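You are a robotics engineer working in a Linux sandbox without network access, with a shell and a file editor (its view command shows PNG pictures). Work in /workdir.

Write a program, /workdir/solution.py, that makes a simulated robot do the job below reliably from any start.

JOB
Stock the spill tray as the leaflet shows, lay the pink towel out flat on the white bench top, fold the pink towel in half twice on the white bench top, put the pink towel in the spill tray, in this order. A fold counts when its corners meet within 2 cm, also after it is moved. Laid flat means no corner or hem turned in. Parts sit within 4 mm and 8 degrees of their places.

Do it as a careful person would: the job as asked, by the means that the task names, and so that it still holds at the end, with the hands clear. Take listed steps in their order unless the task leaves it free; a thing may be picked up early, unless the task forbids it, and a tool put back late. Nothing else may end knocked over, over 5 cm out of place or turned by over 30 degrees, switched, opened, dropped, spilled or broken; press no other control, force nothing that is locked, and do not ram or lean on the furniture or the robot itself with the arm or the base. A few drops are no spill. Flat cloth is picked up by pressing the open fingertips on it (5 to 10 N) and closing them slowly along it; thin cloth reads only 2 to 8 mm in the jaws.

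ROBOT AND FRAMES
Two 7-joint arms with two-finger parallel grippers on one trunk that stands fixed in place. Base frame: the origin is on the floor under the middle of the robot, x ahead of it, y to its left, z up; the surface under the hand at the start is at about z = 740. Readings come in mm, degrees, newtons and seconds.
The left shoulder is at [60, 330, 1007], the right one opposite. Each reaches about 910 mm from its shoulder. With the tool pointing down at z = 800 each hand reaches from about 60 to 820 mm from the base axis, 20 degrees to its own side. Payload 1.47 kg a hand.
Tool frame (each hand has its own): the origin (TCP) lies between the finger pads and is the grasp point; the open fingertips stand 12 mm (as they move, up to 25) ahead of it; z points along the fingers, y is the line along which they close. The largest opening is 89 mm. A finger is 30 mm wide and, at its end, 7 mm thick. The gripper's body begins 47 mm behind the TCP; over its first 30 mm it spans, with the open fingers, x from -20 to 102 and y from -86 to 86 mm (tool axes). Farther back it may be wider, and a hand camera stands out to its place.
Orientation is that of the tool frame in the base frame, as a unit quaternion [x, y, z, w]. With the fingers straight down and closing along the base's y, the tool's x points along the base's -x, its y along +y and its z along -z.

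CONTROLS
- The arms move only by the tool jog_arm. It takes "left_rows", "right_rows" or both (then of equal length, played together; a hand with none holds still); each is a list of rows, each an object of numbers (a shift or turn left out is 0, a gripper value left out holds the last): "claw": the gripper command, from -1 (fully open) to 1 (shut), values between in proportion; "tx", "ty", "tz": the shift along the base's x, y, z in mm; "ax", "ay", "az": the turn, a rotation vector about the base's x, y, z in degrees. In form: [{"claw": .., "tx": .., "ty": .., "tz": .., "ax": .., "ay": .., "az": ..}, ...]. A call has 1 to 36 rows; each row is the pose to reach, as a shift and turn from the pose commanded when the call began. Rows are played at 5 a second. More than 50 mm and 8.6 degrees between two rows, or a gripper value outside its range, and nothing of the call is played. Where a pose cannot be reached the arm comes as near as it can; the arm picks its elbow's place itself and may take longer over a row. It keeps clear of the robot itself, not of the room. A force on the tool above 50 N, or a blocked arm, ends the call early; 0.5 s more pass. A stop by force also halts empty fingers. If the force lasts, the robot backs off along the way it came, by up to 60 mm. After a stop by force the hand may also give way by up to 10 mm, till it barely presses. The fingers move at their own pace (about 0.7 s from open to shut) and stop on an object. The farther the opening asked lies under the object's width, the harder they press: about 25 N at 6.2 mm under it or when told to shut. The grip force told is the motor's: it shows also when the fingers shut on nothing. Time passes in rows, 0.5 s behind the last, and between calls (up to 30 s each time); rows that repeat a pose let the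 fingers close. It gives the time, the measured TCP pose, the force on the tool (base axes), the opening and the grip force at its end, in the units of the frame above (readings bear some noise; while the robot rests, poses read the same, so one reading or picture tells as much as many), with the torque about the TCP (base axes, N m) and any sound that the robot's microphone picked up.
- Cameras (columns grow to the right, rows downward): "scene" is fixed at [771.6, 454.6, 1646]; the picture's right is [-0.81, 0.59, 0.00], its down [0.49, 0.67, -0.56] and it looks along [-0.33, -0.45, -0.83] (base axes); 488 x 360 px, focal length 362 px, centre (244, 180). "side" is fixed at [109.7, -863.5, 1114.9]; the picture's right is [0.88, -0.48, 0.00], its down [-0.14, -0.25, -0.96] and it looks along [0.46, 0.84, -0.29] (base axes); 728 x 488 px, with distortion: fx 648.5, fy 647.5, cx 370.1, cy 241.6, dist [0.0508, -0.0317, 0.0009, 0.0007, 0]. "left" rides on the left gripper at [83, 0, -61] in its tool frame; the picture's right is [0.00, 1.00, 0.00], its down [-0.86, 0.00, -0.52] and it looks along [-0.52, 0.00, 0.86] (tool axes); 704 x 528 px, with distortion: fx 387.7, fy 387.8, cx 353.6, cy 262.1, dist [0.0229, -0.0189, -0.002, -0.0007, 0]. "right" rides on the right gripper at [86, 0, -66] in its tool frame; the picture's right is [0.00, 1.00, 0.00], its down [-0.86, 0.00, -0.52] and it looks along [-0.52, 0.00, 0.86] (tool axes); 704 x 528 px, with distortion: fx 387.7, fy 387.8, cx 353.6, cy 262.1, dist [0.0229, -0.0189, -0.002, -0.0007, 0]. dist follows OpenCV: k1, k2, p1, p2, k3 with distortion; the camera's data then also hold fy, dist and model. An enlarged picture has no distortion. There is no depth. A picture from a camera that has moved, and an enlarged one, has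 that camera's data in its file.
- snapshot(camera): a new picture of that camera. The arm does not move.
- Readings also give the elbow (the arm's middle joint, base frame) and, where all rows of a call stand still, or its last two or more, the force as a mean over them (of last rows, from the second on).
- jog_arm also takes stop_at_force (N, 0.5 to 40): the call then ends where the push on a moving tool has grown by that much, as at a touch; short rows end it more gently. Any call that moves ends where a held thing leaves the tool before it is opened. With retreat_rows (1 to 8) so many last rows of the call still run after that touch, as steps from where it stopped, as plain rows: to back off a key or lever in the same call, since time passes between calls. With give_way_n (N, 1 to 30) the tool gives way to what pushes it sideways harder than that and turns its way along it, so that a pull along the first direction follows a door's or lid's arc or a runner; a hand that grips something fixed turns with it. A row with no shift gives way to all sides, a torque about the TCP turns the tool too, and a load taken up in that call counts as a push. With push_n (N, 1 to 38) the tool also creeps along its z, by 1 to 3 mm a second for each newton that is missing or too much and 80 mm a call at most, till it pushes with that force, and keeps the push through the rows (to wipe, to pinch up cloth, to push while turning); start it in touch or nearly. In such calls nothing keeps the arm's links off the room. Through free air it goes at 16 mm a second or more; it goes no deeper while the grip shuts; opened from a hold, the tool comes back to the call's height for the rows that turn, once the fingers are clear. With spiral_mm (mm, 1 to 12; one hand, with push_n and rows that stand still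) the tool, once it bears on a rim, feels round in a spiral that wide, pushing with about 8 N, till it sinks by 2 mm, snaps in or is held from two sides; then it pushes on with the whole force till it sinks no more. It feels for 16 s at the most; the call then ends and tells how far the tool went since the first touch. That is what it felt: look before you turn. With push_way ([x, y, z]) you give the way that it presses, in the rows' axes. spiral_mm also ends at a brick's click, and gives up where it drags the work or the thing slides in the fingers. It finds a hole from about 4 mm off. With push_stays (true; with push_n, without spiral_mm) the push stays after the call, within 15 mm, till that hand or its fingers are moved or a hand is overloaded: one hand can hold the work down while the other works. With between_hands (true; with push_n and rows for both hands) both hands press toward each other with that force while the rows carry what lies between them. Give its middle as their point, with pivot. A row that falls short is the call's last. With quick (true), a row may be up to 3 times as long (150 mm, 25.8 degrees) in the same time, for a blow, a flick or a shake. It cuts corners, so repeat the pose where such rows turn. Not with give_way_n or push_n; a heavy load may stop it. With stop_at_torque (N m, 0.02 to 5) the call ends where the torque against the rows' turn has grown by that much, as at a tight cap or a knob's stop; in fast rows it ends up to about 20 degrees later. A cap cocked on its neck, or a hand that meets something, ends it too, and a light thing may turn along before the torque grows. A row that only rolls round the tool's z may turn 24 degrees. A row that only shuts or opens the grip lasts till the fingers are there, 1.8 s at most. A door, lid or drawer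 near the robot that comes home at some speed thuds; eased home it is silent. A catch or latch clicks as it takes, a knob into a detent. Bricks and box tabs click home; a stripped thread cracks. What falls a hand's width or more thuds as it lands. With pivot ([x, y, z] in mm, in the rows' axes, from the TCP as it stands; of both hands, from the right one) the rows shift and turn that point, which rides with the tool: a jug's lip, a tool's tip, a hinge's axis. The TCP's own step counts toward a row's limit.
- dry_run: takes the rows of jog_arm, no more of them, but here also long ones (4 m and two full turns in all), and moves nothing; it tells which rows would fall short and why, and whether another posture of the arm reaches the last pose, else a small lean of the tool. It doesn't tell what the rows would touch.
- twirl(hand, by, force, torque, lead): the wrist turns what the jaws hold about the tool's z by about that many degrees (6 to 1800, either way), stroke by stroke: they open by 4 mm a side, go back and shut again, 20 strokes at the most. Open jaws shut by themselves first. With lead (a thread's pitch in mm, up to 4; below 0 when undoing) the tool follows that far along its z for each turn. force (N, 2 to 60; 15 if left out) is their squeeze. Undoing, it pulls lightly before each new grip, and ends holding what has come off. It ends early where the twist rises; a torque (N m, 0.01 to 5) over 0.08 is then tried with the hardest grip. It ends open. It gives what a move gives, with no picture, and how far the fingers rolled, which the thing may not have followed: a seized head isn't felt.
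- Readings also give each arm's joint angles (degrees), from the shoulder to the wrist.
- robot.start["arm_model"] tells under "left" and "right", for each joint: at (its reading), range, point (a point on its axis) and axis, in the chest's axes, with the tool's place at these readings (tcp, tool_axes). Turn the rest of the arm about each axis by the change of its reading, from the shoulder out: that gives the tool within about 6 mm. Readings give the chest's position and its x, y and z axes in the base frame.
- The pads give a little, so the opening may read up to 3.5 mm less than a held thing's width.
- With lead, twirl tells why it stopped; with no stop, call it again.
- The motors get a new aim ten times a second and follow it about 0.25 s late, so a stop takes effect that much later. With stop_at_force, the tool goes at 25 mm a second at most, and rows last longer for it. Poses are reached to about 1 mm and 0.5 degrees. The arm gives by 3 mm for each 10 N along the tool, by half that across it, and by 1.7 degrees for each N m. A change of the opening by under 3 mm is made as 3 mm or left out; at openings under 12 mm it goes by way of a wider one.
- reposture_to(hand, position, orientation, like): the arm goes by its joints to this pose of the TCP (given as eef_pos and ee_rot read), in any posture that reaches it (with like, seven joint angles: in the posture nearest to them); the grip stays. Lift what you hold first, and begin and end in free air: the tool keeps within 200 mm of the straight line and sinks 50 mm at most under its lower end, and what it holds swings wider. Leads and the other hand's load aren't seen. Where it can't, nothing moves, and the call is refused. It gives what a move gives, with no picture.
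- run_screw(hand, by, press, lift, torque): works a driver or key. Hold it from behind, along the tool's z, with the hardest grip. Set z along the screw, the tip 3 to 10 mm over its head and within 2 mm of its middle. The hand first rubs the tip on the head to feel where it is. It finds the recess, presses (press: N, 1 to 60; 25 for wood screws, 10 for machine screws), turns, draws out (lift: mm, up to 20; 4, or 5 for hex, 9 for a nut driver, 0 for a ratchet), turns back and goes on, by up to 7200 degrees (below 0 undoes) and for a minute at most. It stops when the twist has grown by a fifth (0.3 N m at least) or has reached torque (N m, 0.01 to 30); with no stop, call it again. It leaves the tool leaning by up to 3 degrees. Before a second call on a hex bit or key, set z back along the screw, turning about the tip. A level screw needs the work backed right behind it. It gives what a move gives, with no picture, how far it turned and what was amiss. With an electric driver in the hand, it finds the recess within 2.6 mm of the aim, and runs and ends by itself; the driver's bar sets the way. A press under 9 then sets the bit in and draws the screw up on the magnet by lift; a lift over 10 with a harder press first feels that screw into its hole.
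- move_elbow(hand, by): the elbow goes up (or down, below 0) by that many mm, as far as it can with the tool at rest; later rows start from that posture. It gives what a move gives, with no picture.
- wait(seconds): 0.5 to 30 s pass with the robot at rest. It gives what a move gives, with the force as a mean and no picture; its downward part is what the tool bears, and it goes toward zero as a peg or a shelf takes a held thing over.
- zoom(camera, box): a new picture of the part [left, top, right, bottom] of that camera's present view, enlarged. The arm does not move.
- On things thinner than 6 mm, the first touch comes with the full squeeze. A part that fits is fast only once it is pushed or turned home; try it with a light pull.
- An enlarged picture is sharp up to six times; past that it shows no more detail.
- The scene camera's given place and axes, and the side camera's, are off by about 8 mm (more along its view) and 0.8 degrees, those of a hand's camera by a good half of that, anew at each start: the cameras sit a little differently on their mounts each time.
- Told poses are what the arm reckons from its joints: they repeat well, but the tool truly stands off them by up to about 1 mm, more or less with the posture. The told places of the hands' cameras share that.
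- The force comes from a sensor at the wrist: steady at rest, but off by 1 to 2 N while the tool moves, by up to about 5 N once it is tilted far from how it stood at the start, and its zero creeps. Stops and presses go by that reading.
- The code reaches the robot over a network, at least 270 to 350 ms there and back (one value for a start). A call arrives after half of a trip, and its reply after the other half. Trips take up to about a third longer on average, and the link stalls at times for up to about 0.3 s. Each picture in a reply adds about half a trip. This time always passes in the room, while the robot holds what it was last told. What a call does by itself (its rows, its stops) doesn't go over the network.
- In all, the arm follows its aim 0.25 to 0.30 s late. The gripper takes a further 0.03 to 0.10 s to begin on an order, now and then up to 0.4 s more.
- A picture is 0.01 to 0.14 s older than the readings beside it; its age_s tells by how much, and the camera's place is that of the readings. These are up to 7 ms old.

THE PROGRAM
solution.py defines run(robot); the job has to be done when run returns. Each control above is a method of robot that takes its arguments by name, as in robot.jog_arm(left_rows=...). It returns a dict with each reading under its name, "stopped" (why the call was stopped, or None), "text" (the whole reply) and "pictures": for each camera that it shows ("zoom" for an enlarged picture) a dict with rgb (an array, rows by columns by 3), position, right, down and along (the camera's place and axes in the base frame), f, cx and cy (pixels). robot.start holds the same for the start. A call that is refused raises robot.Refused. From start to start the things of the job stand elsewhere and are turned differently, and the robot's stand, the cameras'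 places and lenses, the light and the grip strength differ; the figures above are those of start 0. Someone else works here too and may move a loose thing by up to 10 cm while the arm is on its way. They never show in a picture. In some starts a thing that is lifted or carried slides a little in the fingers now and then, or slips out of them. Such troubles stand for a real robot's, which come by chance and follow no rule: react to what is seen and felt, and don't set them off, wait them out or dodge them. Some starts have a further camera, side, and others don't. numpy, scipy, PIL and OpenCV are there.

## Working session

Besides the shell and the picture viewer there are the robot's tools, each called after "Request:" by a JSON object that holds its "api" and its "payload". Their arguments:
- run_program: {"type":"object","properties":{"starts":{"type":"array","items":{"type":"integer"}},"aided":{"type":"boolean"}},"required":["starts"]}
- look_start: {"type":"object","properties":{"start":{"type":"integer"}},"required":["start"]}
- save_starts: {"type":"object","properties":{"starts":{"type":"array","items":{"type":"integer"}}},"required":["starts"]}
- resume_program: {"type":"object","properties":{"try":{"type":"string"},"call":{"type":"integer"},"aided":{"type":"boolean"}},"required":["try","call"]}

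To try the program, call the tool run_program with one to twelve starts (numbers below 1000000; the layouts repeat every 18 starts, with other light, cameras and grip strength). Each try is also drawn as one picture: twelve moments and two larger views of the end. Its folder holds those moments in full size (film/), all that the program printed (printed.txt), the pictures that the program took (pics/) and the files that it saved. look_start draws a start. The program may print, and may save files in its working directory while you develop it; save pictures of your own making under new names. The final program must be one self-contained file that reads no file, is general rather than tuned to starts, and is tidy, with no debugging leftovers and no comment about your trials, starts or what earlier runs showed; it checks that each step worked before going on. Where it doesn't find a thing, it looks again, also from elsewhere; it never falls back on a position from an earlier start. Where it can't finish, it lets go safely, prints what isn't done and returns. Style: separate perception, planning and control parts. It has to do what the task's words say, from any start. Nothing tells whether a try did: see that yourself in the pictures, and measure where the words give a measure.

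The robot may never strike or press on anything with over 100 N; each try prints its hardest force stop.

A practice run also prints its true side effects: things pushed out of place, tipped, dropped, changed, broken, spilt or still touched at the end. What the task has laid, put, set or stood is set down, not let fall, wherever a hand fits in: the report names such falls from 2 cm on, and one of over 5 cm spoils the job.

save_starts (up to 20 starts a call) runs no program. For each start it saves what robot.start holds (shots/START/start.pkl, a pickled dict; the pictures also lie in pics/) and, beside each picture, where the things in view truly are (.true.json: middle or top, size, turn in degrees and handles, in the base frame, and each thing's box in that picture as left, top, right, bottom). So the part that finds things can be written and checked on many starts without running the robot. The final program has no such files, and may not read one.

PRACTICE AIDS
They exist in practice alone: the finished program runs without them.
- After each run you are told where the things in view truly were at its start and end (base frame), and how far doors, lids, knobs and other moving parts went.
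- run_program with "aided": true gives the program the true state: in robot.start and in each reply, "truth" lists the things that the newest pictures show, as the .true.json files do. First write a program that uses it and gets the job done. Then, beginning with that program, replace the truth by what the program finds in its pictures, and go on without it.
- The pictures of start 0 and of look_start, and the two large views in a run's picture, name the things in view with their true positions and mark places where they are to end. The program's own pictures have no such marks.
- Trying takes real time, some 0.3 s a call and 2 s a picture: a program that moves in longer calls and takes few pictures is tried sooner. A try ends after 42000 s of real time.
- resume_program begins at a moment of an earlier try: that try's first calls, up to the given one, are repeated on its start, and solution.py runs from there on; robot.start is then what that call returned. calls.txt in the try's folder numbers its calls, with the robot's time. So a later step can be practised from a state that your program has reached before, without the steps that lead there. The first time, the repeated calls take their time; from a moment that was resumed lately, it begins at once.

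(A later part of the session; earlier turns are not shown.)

```bash
cd /workdir && wc -l src/*.py && cat dev/build.sh && cat src/a_geometry.py src/b_things.py
```

```text
   234 src/a_geometry.py
   139 src/b_things.py
   225 src/c_percept.py
   231 src/d_percept2.py
   149 src/e_cloth.py
   346 src/h_plan.py
   470 src/i_cloth_plan.py
   154 src/m_control.py
   141 src/p_bench.py
   200 src/q_stock.py
   352 src/r_towel.py
    30 src/z_run.py
  2671 total
#!/bin/bash
# usage: build.sh [extra dev files]
cd /workdir; cat src/*.py "$@" > solution.py; python3 -m py_compile solution.py && wc -l solution.py
"""Stock the spill tray, spread the pink towel, fold it twice and put it in the tray.

Parts: geometry, perception, planning, control, and the job that ties them together.
Units are mm, degrees and newtons, in the robot's base frame.
"""
import itertools
from dataclasses import dataclass, field, replace

import cv2
import numpy as np
from scipy import ndimage
from scipy.optimize import least_squares
from scipy.spatial import ConvexHull, cKDTree
from scipy.spatial.transform import Rotation

# ======================================================================================
# Geometry
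# ======================================================================================

BENCH_Z = 740.0
HANDS = ("left", "right")
SIDE = {"left": 1.0, "right": -1.0}
OTHER = {"left": "right", "right": "left"}
FINGERS_DOWN = np.diag([-1.0, 1.0, -1.0])
UP = np.array([0.0, 0.0, 1.0])


class Trouble(Exception):
    """A step could not be done."""


def heading(degrees):
    return np.array([np.cos(np.radians(degrees)), np.sin(np.radians(degrees))])


def bearing(vector):
    return float(np.degrees(np.arctan2(vector[1], vector[0])))


def wrap(angle, period=360.0):
    return (angle + period / 2) % period - period / 2


def norm(vector):
    return float(np.linalg.norm(vector))


def unit(vector):
    return np.asarray(vector, float) / max(norm(vector), 1e-9)


def across(vector):
    return np.array([-vector[1], vector[0]])


def turn2(degrees):
    c, s = heading(degrees)
    return np.array([[c, -s], [s, c]])


def turn3(rotvec_degrees):
    return Rotation.from_rotvec(np.radians(rotvec_degrees)).as_matrix()


def turn_onto(first, second):
    """The smallest turn that takes one direction onto another."""
    axis = np.cross(first, second)
    return turn3(unit(axis) * np.degrees(np.arctan2(norm(axis), first @ second)))


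def at_height(xy, z):
    """Plane points, one or many, raised to the height z."""
    xy = np.asarray(xy, float)[..., :2]
    return np.concatenate([xy, np.broadcast_to(np.asarray(z, float)[..., None], xy.shape[:-1] + (1,))], -1)


def rectangle(size, centre=(0.0, 0.0)):
    return np.array([[-1, -1], [1, -1], [1, 1], [-1, 1]]) * np.asarray(size, float) / 2 + centre


def circle(diameter, centre=(0.0, 0.0), count=32):
    return heading(np.arange(count) * 360.0 / count).T * diameter / 2 + centre


def outside_by(polygon, points):
    """Signed distance of plane points from a convex, anticlockwise polygon (below 0 inside)."""
    points = np.atleast_2d(points)[:, :2]
    edges = np.roll(polygon, -1, 0) - polygon
    offsets = points[:, None] - polygon[None]
    share = np.clip((offsets * edges).sum(-1) / np.maximum((edges ** 2).sum(-1), 1e-9), 0, 1)
    distance = np.linalg.norm(offsets - share[..., None] * edges, axis=-1).min(1)
    inside = (edges[:, 0] * offsets[..., 1] - edges[:, 1] * offsets[..., 0] >= 0).all(1)
    return np.where(inside, -distance, distance)


@dataclass(frozen=True)
class Place:
    """Where a thing stands on the bench."""
    xy: np.ndarray
    yaw: float = 0.0

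    def to_base(self, local):
        local = np.asarray(local, float)
        return np.concatenate([local[..., :2] @ turn2(self.yaw).T + self.xy, local[..., 2:]], -1)

    def to_local(self, points):
        points = np.asarray(points, float)
        return np.concatenate([(points[..., :2] - self.xy) @ turn2(self.yaw), points[..., 2:]], -1)


class Rigid:
    """Something with a place, pos, and its own axes, the columns of axes."""

    def to_base(self, local):
        return np.asarray(local, float) @ self.axes.T + self.pos

    def to_local(self, points):
        return (np.asarray(points, float) - self.pos) @ self.axes

    def relative(self, frame):
        return Frame(self.to_local(frame.pos), self.axes.T @ frame.axes)

    def carrying(self, frame):
        return Frame(self.to_base(frame.pos), self.axes @ frame.axes)


@dataclass(frozen=True)
class Frame(Rigid):
    """An item's pose, in the base frame or a hand's: pos is its foot, and its z runs to its top."""
    pos: np.ndarray
    axes: np.ndarray

    @property
    def is_upright(self):
        return self.axes[2, 2] > 0.9

    @property
    def yaw(self):
        return bearing(self.axes[:, 0 if self.is_upright else 2])


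@dataclass(frozen=True)
class Pose(Rigid):
    """A hand's pose.

    yaw is the way its camera faces, counted without wrapping as the wrist winds up; lean is
    the level direction that the fingers are swung toward, its length being the angle.
    """
    pos: np.ndarray
    yaw: float
    lean: np.ndarray = field(default_factory=lambda: np.zeros(2))

    @property
    def axes(self):
        return turn3([self.lean[1], -self.lean[0], 0.0]) @ turn3(self.yaw * UP) @ FINGERS_DOWN

    @staticmethod
    def from_axes(pos, axes, near_yaw):
        fingers = axes[:, 2]
        lean = unit(fingers[:2]) * np.degrees(np.arctan2(norm(fingers[:2]), -fingers[2]))
        yaw = bearing(-(turn3([-lean[1], lean[0], 0.0]) @ axes)[:, 0])
        return Pose(np.array(pos, float), near_yaw + wrap(yaw - near_yaw), lean)

    def shifted(self, shift):
        return replace(self, pos=self.pos + np.append(shift, [0.0] * (3 - len(shift))))

    def at_z(self, z):
        return replace(self, pos=at_height(self.pos, z))

    def toward(self, other, share):
        return Pose(self.pos + share * (other.pos - self.pos), self.yaw + share * (other.yaw - self.yaw),
                    self.lean + share * (other.lean - self.lean))


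def turn_between(first, second):
    return float(np.hypot(second.yaw - first.yaw, norm(second.lean - first.lean)))


class View:
    """A picture with its camera's model. white is how that camera sees white, and mount is its error:
    a turn and a shift in its own axes."""

    def __init__(self, picture, white, mount=None, hand_pose=None, opening=None):
        self.rgb = np.ascontiguousarray(picture["rgb"], np.uint8)
        self.white, self.hand_pose, self.opening = white, hand_pose, opening
        self.told_axes = Rotation.from_matrix(
            np.array([picture["right"], picture["down"], picture["along"]], float).T).as_matrix()
        self.told_position = np.array(picture["position"], float)
        self.matrix = np.array([[picture["f"], 0, picture["cx"] - 0.5],
                                [0, picture.get("fy", picture["f"]), picture["cy"] - 0.5], [0, 0, 1.0]])
        self.distortion = np.array(picture.get("dist", np.zeros(5)), float)
        self.set_mount(np.zeros(6) if mount is None else mount)

    def set_mount(self, mount):
        self.mount = np.array(mount, float)
        self.axes = self.told_axes @ turn3(mount[:3])
        self.position = self.told_position + self.told_axes @ mount[3:]

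    def project(self, points):
        """Pixels of base points; points behind or far beside the camera land far outside the picture."""
        local = (np.asarray(points, float) - self.position) @ self.axes
        depth = np.maximum(local[..., 2], 1e-3)
        x, y = np.clip(local[..., 0] / depth, -20, 20), np.clip(local[..., 1] / depth, -20, 20)
        k1, k2, p1, p2, k3 = self.distortion
        r2 = np.minimum(x * x + y * y, 2.0)
        radial = 1 + r2 * (k1 + r2 * (k2 + r2 * k3))
        u = x * radial + 2 * p1 * x * y + p2 * (r2 + 2 * x * x)
        v = y * radial + 2 * p2 * x * y + p1 * (r2 + 2 * y * y)
        return np.stack([u, v], -1) * np.diag(self.matrix)[:2] + self.matrix[:2, 2]

    def rays(self, pixels):
        pixels = np.asarray(pixels, float)
        flat = cv2.undistortPoints(pixels.reshape(-1, 1, 2), self.matrix, self.distortion).reshape(pixels.shape)
        return at_height(flat, 1.0) @ self.axes.T

    def on_level(self, pixels, z):
        """Where the rays through these pixels meet the height z."""
        rays = self.rays(pixels)
        return self.position + rays * ((z - self.position[2]) / np.minimum(rays[..., 2:], -1e-6))

    def shows(self, pixels, margin=2.0):
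        rows, columns = self.rgb.shape[:2]
        return ((pixels[..., 0] >= margin) & (pixels[..., 0] <= columns - 1 - margin)
                & (pixels[..., 1] >= margin) & (pixels[..., 1] <= rows - 1 - margin))

    def pixel_size(self, point):
        """Millimetres that one pixel covers at this point."""
        return float((np.asarray(point) - self.position) @ self.axes[:, 2]) / self.matrix[0, 0]


def sample(image, pixels):
    """Image values between pixels, for an array of pixel places of shape (a, b, 2)."""
    return cv2.remap(image, pixels.astype(np.float32), None, cv2.INTER_LINEAR, borderMode=cv2.BORDER_CONSTANT)


# ======================================================================================
# The things of the job
# ======================================================================================

@dataclass(frozen=True)
class Tint:
    hue: float
    spread: float
    least_saturation: float


YELLOW = Tint(46, 9, 0.42)
PINK = Tint(345, 13, 0.19)


@dataclass(frozen=True)
class Item:
    """A part of the kit: a cylinder (one size) or a box (two), and its pocket along the tray's rack.

    Its mark tells its top end: a height, and the HSV channel that is lower there than at the mirrored height.
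    """
    name: str
    tint: Tint
    size: tuple
    height: float
    pocket_x: float
    grip_height: float
    mark: tuple
    tinted_size: tuple
    tinted_from: float = 0.0

    @property
    def is_round(self):
        return len(self.size) == 1

    @property
    def radius(self):
        return self.size[0] / 2 if self.is_round else norm(self.size) / 2


def cross_section(size, centre=(0.0, 0.0)):
    return circle(size[0], centre) if len(size) == 1 else rectangle(size, centre)


# In the order of the leaflet's steps.
KIT = (
    Item("disinfectant bottle", Tint(3, 8, 0.45), (40,), 112, -96.0, 70, (104, 2), (24,), 96),
    Item("absorbent shaker", Tint(127, 27, 0.22), (48,), 90, -41.0, 64, (83, 2), (48.6,)),
    Item("glove pack", Tint(275, 28, 0.22), (28, 46), 85, 8.5, 62, (64, 1), (28, 46)),
    Item("waste bag roll", Tint(23, 9, 0.42), (32,), 95, 51.0, 66, (66, 1), (32,)),
    Item("wipe pack", Tint(220, 14, 0.33), (36, 36), 75, 97.0, 58, (55, 1), (36, 36)),
)

NECK = 12.0

TOWEL_LONG, TOWEL_SHORT, TOWEL_LAYER = 376.0, 276.0, 6.0

TRAY_SIZE = (250.0, 270.0)
TRAY_TOP = BENCH_Z + 32.0
TRAY_FLOOR = BENCH_Z + 4.0
POCKET_Y = 98.5
POCKET_PLAY = 3.0
WELL_CENTRE = (0.0, -34.5)
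WELL_SIZE = (240.0, 191.0)


def pocket_outline(item):
    return cross_section([side + POCKET_PLAY for side in item.size], (item.pocket_x, POCKET_Y))


LEAFLET_FOOT = (420.0, 193.0)
LEAFLET_BOARD = 300.0
LEAFLET_SLOPE = 62.0
LEAFLET_PICTURES = [(along, up) for along in (-152.0, -51.0, 50.0, 151.0) for up in (55.0, 186.0)]


def on_leaflet(spots):
    """Points of the leaflet's board, given along it and up it, in the leaflet's own frame."""
    spots = np.asarray(spots, float)
    run, rise = heading(LEAFLET_SLOPE)
    return np.stack([spots[:, 0], spots[:, 1] * run - LEAFLET_FOOT[1] / 2, BENCH_Z + spots[:, 1] * rise], -1)


def leaflet_solid():
    board = on_leaflet(rectangle((LEAFLET_FOOT[0], LEAFLET_BOARD), (0, LEAFLET_BOARD / 2)))
    return np.vstack([board, at_height(rectangle(LEAFLET_FOOT), BENCH_Z)])


def prism(outline, low, high):
    return np.vstack([at_height(outline, low), at_height(outline, high)])


def item_body(item):
    """The corners of an item below its neck, in its own frame."""
    return prism(cross_section(item.size), 0.0, item.tinted_from - NECK if item.tinted_from else item.height)


def item_solid(item, tinted=False):
    """The corners of an item, or of its coloured part, in its own frame."""
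    coloured = prism(cross_section(item.tinted_size), item.tinted_from, item.height)
    return coloured if tinted or not item.tinted_from else np.vstack([item_body(item), coloured])


def item_middle(item, frame):
    return frame.to_base(item.height / 2 * UP)


def resting(item, xy, axes, level=BENCH_Z):
    """The item turned to these axes, with its middle over xy and its lowest point at that level."""
    lowest = (item_solid(item) @ axes[2]).min()
    return Frame(at_height(xy - item.height / 2 * axes[:2, 2], level - lowest), axes)


def tray_solid(tray, grow=0.0):
    return tray.to_base(prism(rectangle(np.add(TRAY_SIZE, 2 * grow)), BENCH_Z, TRAY_TOP))


def tray_parts(tray):
    """The tray's rack and walls as convex solids."""
    width, depth = TRAY_SIZE
    rack = depth / 2 - WELL_CENTRE[1] - WELL_SIZE[1] / 2
    sides = [rectangle((width, rack), (0, (depth - rack) / 2)), rectangle((width, 5), (0, 2.5 - depth / 2)),
             rectangle((5, depth), (width / 2 - 2.5, 0)), rectangle((5, depth), (2.5 - width / 2, 0))]
    return [tray.to_base(prism(side, BENCH_Z, TRAY_TOP)) for side in sides]


def fingertip_lead(opening):
    """How far the fingertips stand ahead of the TCP; they advance as the fingers close."""
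    return float(np.interp(opening, [0, 20, 40, 60, 75, 89], [25, 24.7, 23, 19.8, 16.3, 12]))


def finger_solids(opening):
    """The pads and knuckles of both fingers, as convex solids in the tool frame."""
    half, lead = opening / 2, fingertip_lead(opening)
    parts = [((-15, 15), (half, half + 7), (lead - 62, lead)), ((-8, 8), (half + 7, half + 15), (lead - 62, lead - 7)),
             ((-17, 17), (half + 3, half + 36), (-80, lead - 43)), ((-17, 17), (0, 86), (-85, -62))]
    return [np.array(list(itertools.product(*part)), float) * [1, side, 1] for part in parts for side in (-1, 1)]
```

```bash
cd /workdir && cat src/r_towel.py src/z_run.py
```

```text
# ======================================================================================
# The job: the towel
# ======================================================================================

EMPTY_READING = 2.0
FIRM_READING = 4.2
THICKEST_READING = 32.0
TAUT_FORCE = 0.7
DIAGONAL_SPAN = 385.0
SURE = -4.0
MOST_GOES = 30


class Mishap(Exception):
    """The towel was not as expected, or was missed or lost."""


class TowelHands:
    """Looking at the towel, and taking, moving and letting go of it."""

    def __init__(self, worker):
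        self.worker, self.rig, self.world = worker, worker.rig, worker.world
        self.pinched_at = {}
        self.misses = 0

    def observe(self, folds=0):
        """The whole towel, seen from above."""
        for attempt in range(8):
            if self.world.towel is None:
                self.search()
            box = cv2.boxPoints(cv2.minAreaRect(self.world.towel.astype(np.float32)))
            level = (self.world.levels_at(box.mean(0)) + [BENCH_Z])[0]
            middle = at_height(box.mean(0), level)
            hand = "left" if middle[1] > -110 else "right"
            easy = middle_yaw(hand, middle)
            yaw = easy + wrap(bearing(min(box[1] - box[0], box[2] - box[1], key=norm)) - easy, 180)
            pose = viewing(hand, middle, 430 + 25 * (attempt // 2), yaw + 30 * (attempt // 3), slant=24)
            cloth = spot_cloth(self.worker.look_from_above(hand, pose), 2 ** folds * TOWEL_LAYER, level)
            self.world.towel = cloth and hull_of(cloth.outline)
            if cloth and cloth.is_whole and (norm(cloth.middle - middle[:2]) < 70 or attempt > 1):
                return cloth
        raise Trouble("the towel could not be seen as a whole")

    def search(self):
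        for hand in HANDS:
            cloths = [cloth for cloth in map(spot_cloth, self.worker.sweep(hand)) if cloth and cloth.cover > 0.12]
            if cloths:
                self.world.towel = hull_of(max(cloths, key=lambda cloth: cloth.cover).outline)
                return
        raise Trouble("the towel was not found")

    def holding(self):
        return [hand for hand in HANDS if EMPTY_READING < self.rig.opening(hand) < THICKEST_READING]

    def approach(self, poses):
        """Bring these hands over their poses, open; the other one stays out of the way."""
        for hand in HANDS:
            if hand not in poses:
                self.worker.park(hand)
        for hand, pose in poses.items():
            self.worker.swing_over(hand, pose.shifted(-6 * (len(poses) - 1) * pose.lean), elbow_out=True)
        if self.rig.follow({hand: [hovering(pose)] for hand, pose in poses.items()},
                           openings=dict.fromkeys(poses, FULL_OPENING)):
            raise Mishap

    def check_place(self, cloth, poses, layers):
        """How far from where it was seen each hand finds the towel, from just over its pose."""
        self.approach(poses)
        shifts = {}
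        for hand, pose in poses.items():
            near = spot_cloth(self.rig.look(hand), layers * TOWEL_LAYER)
            shifts[hand] = near and near.shift_from(cloth, pose.pos[:2])
            if shifts[hand] is None:
                raise Mishap
        return shifts

    def take(self, cloth, poses, pinch):
        """Pinch the towel, if it still lies as it was seen."""
        shifts = self.check_place(cloth, poses, pinch.layers)
        self.pinch({hand: pose.shifted(shifts[hand]) for hand, pose in poses.items()}, pinch)

    def take_end(self, cloth, spines):
        """Pinch the strip's end, if it still lies as it was seen. Returns the spots as they were found."""
        def poses():
            return {hand: spine.pose(*TAKE_END) for hand, spine in spines.items()}

        spines = in_step(spines, self.check_place(cloth, poses(), END_PINCH.layers))
        self.pinch(poses(), END_PINCH)
        return spines

    def pinch(self, poses, pinch):
        """Press the open fingertips on the cloth and close them slowly along it."""
        openings = [pinch.opening] * 10 + list(np.arange(pinch.opening - 4, 11.9, -4)) + [0.0] * 4
        self.rig.follow({hand: [pose.shifted(-(20 + 2 * pinch.layers) * pose.axes[:, 2])] for hand, pose in poses.items()},
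                        speed=150, openings=dict.fromkeys(poses, pinch.opening))
        overloaded = self.rig.press(poses, openings, pinch.push)
        self.rig.grip(dict.fromkeys(poses, FULL_OPENING if overloaded else 0.0))
        if not all(pinch.least < self.rig.opening(hand) < THICKEST_READING for hand in poses):
            self.misses += 1
            self.release(poses, FULL_OPENING if overloaded else pinch.opening)
            raise Mishap
        self.pinched_at, self.misses = poses, 0

    def follow_edge(self, cloth, spines, expected, layers):
        """How far the towel's edge has been drawn along at each hand's spot of it, since it was seen."""
        shifts = {}
        for hand, spine in spines.items():
            edge = cloth.edge_near(spine.pos[:2], spine.way)
            now = spot_cloth(self.rig.look(hand), layers * TOWEL_LAYER)
            if now:
                rough = now.edge_near(edge + expected, spine.way) - edge
                fine = now.shift_from(replace(cloth, outline=cloth.outline + rough), edge + rough + 35 * spine.way, 30)
                if fine is not None:
                    shifts[hand] = rough + fine
        if not shifts:
            raise Mishap
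        return shifts

    def lower_edge(self, expected):
        """The towel's edge that lies about there on the bench, and how many of its corners the hands see bare."""
        tips = {}
        for hand in HANDS:
            cloth = spot_cloth(self.rig.look(hand))
            for tip in cloth.tips() if cloth else ():
                if tip.doubt < 1.0 and norm(tip.xy - expected.spot(hand)[:2]) < 80:
                    tips[hand] = tip
        if not tips:
            raise Mishap
        return long_side(tips), len(tips)

    def let_go(self, spines, steps):
        """Open the fingers that have laid the towel down, by these steps."""
        self.rig.play({hand: [leaning_out(hand, pose) for pose in spine.poses(steps)] for hand, spine in spines.items()},
                      [step[3] for step in steps], repeat=2)
        self.leave(spines)

    def carry(self, paths, speed=120.0):
        if self.rig.follow(paths, speed) or not set(paths) <= set(self.holding()):
            raise Mishap

    def release(self, hands, opening):
        """Open the fingers slowly, and lift them off the towel."""
        self.rig.open_slowly(hands, opening)
        self.leave(hands)

    def smooth_down(self, hands, hold=None):
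        """Let go with the fingertips lightly on the cloth, so that they smooth out the pleat of the pinch."""
        loose = max(self.rig.opening(hand) for hand in hands) + 9
        drifts = hold and {hand: 0.4 * hold.outward(hand) for hand in hands}
        self.rig.press(hands, [0.0] * 3 + list(np.linspace(loose, 62.0, 11)), 2.5, drifts)
        self.leave(hands)

    def flatten(self, poses, stroke):
        """Set the fingertips on either side of a ridge and draw it flat by opening them."""
        self.rig.follow({hand: [pose.shifted(z * UP) for z in (45, 10)] for hand, pose in poses.items()},
                        speed=150, openings=dict.fromkeys(poses, stroke.opening))
        self.rig.press(poses, [stroke.opening] * 10 + list(np.linspace(stroke.opening, 86.0, 12)), stroke.push)
        self.leave(poses)

    def leave(self, hands):
        poses = {hand: self.rig.pose(hand) for hand in hands}
        self.rig.follow({hand: [drawn_in(hand, pose.shifted(shift)) for shift in (40 * UP, at_height(-2 * pose.lean, 110))]
                         for hand, pose in poses.items()}, speed=100)

    def stretch(self, room, hold, span):
        """Draw the hands apart till the hanging towel is taut between them. Returns their distance."""
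        def pull():
            return (self.rig.force("right")[1] - self.rig.force("left")[1]) / 2

        slack = pull()
        while pull() - slack < TAUT_FORCE and span < 440:
            span += 9.0
            self.carry(hold.paths([hanging(room, span)] * 3))
        return span - max(pull() - slack - 1.0, 0.0) / 0.35

    def hang_up(self, room, cloth, hold, pinch):
        """Hang the towel taut between the hands. Returns their distance."""
        self.take(cloth, hold.pinches, pinch)
        lines = hold.lifting(room)
        self.carry(hold.paths(lines), 150)
        self.pinched_at = {}
        return self.stretch(room, hold, lines[-1].span)

    def put_back(self, hands):
        """Take what these hands still hold back to where they pinched it."""
        self.rig.follow({hand: [self.pinched_at[hand].shifted(z * UP) for z in (40, 4)] for hand in hands}, 120)
        self.smooth_down(hands)

    def trail(self, room, hand):
        """Hang the towel from one hand and draw it out on the bench; the other hand lets go."""
        self.rig.grip({OTHER[hand]: FULL_OPENING})
        self.worker.park(OTHER[hand])
        lift, wipe, draw = trailing(room, hand, self.rig.pose(hand))
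        self.world.towel = hull_of([pose.pos[:2] + aside for pose in draw for aside in ([-60, 0], [60, 0])])
        for path, least in ((lift, EMPTY_READING), (wipe, FIRM_READING), (draw, EMPTY_READING)):
            if self.rig.opening(hand) > least:
                self.rig.move(hand, *path, speed=130)
        self.release([hand], self.rig.opening(hand) + 40)


class Folder:
    """Takes the towel through its steps, going back to spreading it whenever its shape is not as it should be."""

    def __init__(self, worker):
        self.worker, self.rig, self.world = worker, worker.rig, worker.world
        self.hands = TowelHands(worker)
        self.folds = None
        self.fold_faces = None
        self.notes = []
        self.poor_passes = 0

    def finish(self):
        for _ in range(MOST_GOES):
            cloth = self.hands.observe(self.folds or 0)
            if self.folds:
                self.notes = [(corner, SURE) for corner in self.loose_corners(cloth)]
            if self.folds is None or not cloth.has_folds(self.folds):
                self.folds = 0 if cloth.has_folds(0) else None
            if self.folds == 2:
                self.world.tray = self.worker.find_tray()
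                if outside_by(self.world.well, cloth.outline).max() < 6:
                    return
            room = Room(self.world)
            try:
                step = {0: self.fold_once, 1: self.fold_again, 2: self.put_in_tray}.get(self.folds)
                if step is None or not step(room, cloth):
                    self.spread(room, cloth)
            except (Mishap, self.rig.robot.Refused):
                self.recover(room)
        raise Trouble("the towel would not lie as it should")

    def loose_corners(self, cloth):
        """Where the folded towel's own corners lie on each other."""
        return cloth.side_facing(-self.fold_faces)[self.folds - 1:2]

    def steps_left(self):
        steps = ["lay the towel out flat", "fold it in half", "fold it in half again", "put it in the tray"]
        return steps[0 if self.folds is None else self.folds + 1:]

    def recover(self, room):
        """Let go of the towel: where it was taken, if it has not come far from there, or else drawn out."""
        holding = self.hands.holding()
        for hand in set(HANDS) - set(holding):
            self.rig.grip({hand: FULL_OPENING})
            self.worker.park(hand)
        if holding and all(hand in self.hands.pinched_at and self.rig.pose(hand).pos[2] < 920 for hand in holding):
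            self.hands.put_back(holding)
        elif holding:
            self.trail(room, holding[0])

    def spread(self, room, cloth):
        """Make one move toward a flat towel. Trailed by a corner, it shows the opposite one; hung by those two,
        it lies as two triangles; and hung by one side, it can be laid flat."""
        pinch = (TOP_PINCH if cloth.is_doubled else TIP_PINCH).after(self.hands.misses)
        hold = choose_hold(room, cloth, self.notes, pinch) if self.poor_passes < 4 and cloth.cover > 0.29 else None
        if hold is None:
            self.shake_out(room, cloth, pinch)
        else:
            self.poor_passes += 1.0 if cloth.cover < 0.85 else 0.5
            self.draw_out(room, cloth, hold, pinch)

    def draw_out(self, room, cloth, hold, pinch):
        """Hang the towel taut between two tips and draw it out on the bench."""
        self.notes = self.notes + [(pose.pos[:2], 1.0) for pose in hold.pinches.values()]
        span = self.hands.hang_up(room, cloth, hold, pinch)
        diagonal = span > DIAGONAL_SPAN
        if diagonal:
            hold = replace(hold, side=-1.0)
        plan = laying(room, hold, span)
        if plan is None:
            raise Mishap
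        there, drawing = plan
        self.hands.carry(hold.paths(there), 100)
        self.world.towel = hull_of([line.spot(hand)[:2] for line in (drawing[0], drawing[-1]) for hand in HANDS])
        self.hands.carry(hold.paths(drawing))
        self.notes = [(self.rig.pose(hand).pos[:2], SURE if diagonal else 1.2) for hand in HANDS]
        self.rig.follow({hand: [self.rig.pose(hand).at_z(LAY_Z - 3)] for hand in HANDS}, speed=60)
        self.hands.smooth_down(HANDS, hold)

    def shake_out(self, room, cloth, pinch):
        """Hang the towel from one spot of its top layer and trail it along the bench."""
        choice = choose_spot(room, cloth, self.notes, pinch)
        if choice is None:
            raise Trouble("no hand can get at the towel")
        hand, pose = choice
        self.notes = self.notes + [(pose.pos[:2], 3.0)]
        self.hands.approach({hand: pose})
        self.hands.pinch({hand: pose}, pinch)
        self.trail(room, hand)

    def trail(self, room, hand):
        self.hands.trail(room, hand)
        self.notes, self.poor_passes = [], 0

    def fold_once(self, room, cloth):
        """Take one long side of the flat towel onto the other. False if it does not lie where that can be done."""
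        pinch = TIP_PINCH.after(self.hands.misses)
        hold = hold_for_halving(room, cloth, pinch)
        if hold is None or cloth.outline[:, 0].min() < self.world.front_x + 10:
            return False
        span = self.hands.hang_up(room, cloth, hold, pinch)
        lines = laying_half(room, span)
        y = lines[0].middle[1]
        self.world.towel = rectangle((TOWEL_SHORT / 2, TOWEL_LONG), (LOWER_EDGE_X + TOWEL_SHORT / 4, y))
        self.hands.carry(hold.paths(lines), 100)
        edge, _ = self.hands.lower_edge(Line(np.array([LOWER_EDGE_X, y, BENCH_Z]), 90.0, TOWEL_LONG))
        self.hands.carry(hold.paths(bringing_back(edge, span)[:1]), 70)
        edge, corners = self.hands.lower_edge(edge)
        if corners < 2:
            raise Mishap
        self.hands.carry(hold.paths(bringing_back(edge, span)[1:]), 70)
        self.hands.smooth_down(HANDS, hold)
        self.hands.flatten(over_ridges(hold, edge), RIDGE_STROKE)
        self.folds, self.fold_faces, self.notes = 1, heading(0.0), []
        return True

    def fold_again(self, room, cloth):
        """Take one end of the strip onto the other. False if it does not lie where that can be done."""
        plan = folding(room, cloth)
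        if plan is None:
            return False
        starts, goals, drawn = plan
        starts = self.hands.take_end(cloth, starts)
        self.hands.carry({hand: [starts[hand].pose(*RAISE_END)] + goals[hand].shifted(drawn).poses(DRAW_BACK)
                          for hand in HANDS}, 70)
        goals = in_step(goals, self.hands.follow_edge(cloth, goals, drawn, END_PINCH.layers))
        self.hands.carry(stepping(goals, TURN_OVER), 70)
        self.hands.let_go(goals, LET_END_GO)
        self.hands.flatten({hand: goal.pose(*SMOOTH_END) for hand, goal in goals.items()}, RIDGE_STROKE)
        self.worker.park("left")
        self.folds, self.fold_faces, self.notes = 2, -goals["left"].way, []
        self.world.towel = hull_of(np.vstack([rectangle((90, 90), goal.pos[:2] - 60 * goal.way) for goal in goals.values()]))
        return True

    def put_in_tray(self, room, cloth):
        """Lift the folded towel and set it down in the tray's well. False if it does not lie for that."""
        plan = into_tray(room, cloth, -self.fold_faces)
        if plan is None:
            return False
        start, goal = plan[0].pose(*TAKE_STACK), plan[1]
        down = goal.poses(LAY_IN)
        self.hands.take(cloth, {"right": start}, STACK_PINCH)
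        self.rig.move("right", start.shifted(80 * UP), speed=50)
        self.hands.pinched_at = {}
        self.hands.carry({"right": swinging(start, down[0]) + down[:1]}, 100)
        self.world.towel = self.world.well
        self.hands.carry({"right": down[1:]}, 40)
        self.hands.let_go({"right": goal}, LET_STACK_GO)
        self.fold_faces = -goal.way
        return True


# ======================================================================================
# The job as a whole
# ======================================================================================

def clear_hands(worker):
    """Set down whatever the hands still hold, let go of it, and take them out of the way."""
    rig = worker.rig
    for hand in HANDS:
        if rig.is_gripping(hand):
            rig.move(hand, rig.pose(hand).at_z(LAY_Z), stop_at_force=3, speed=25)
        rig.grip({hand: min(rig.opening(hand) + 30, FULL_OPENING)})
    for hand in HANDS:
        worker.park(hand)


def run(robot):
    worker = Worker(robot)
    stocker, folder = Stocker(worker), Folder(worker)
    try:
        worker.survey()
        for item in KIT:
            stocker.stock(item)
        folder.finish()
        print("Done: the tray is stocked, and the folded towel lies in it.")
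    except (Trouble, robot.Refused) as trouble:
        undone = [f"put the {item.name} in its pocket" for item in KIT if item not in worker.world.stocked]
        print(f"Stopped: {trouble}. Not done: {'; '.join(undone + folder.steps_left())}.")
    clear_hands(worker)
```

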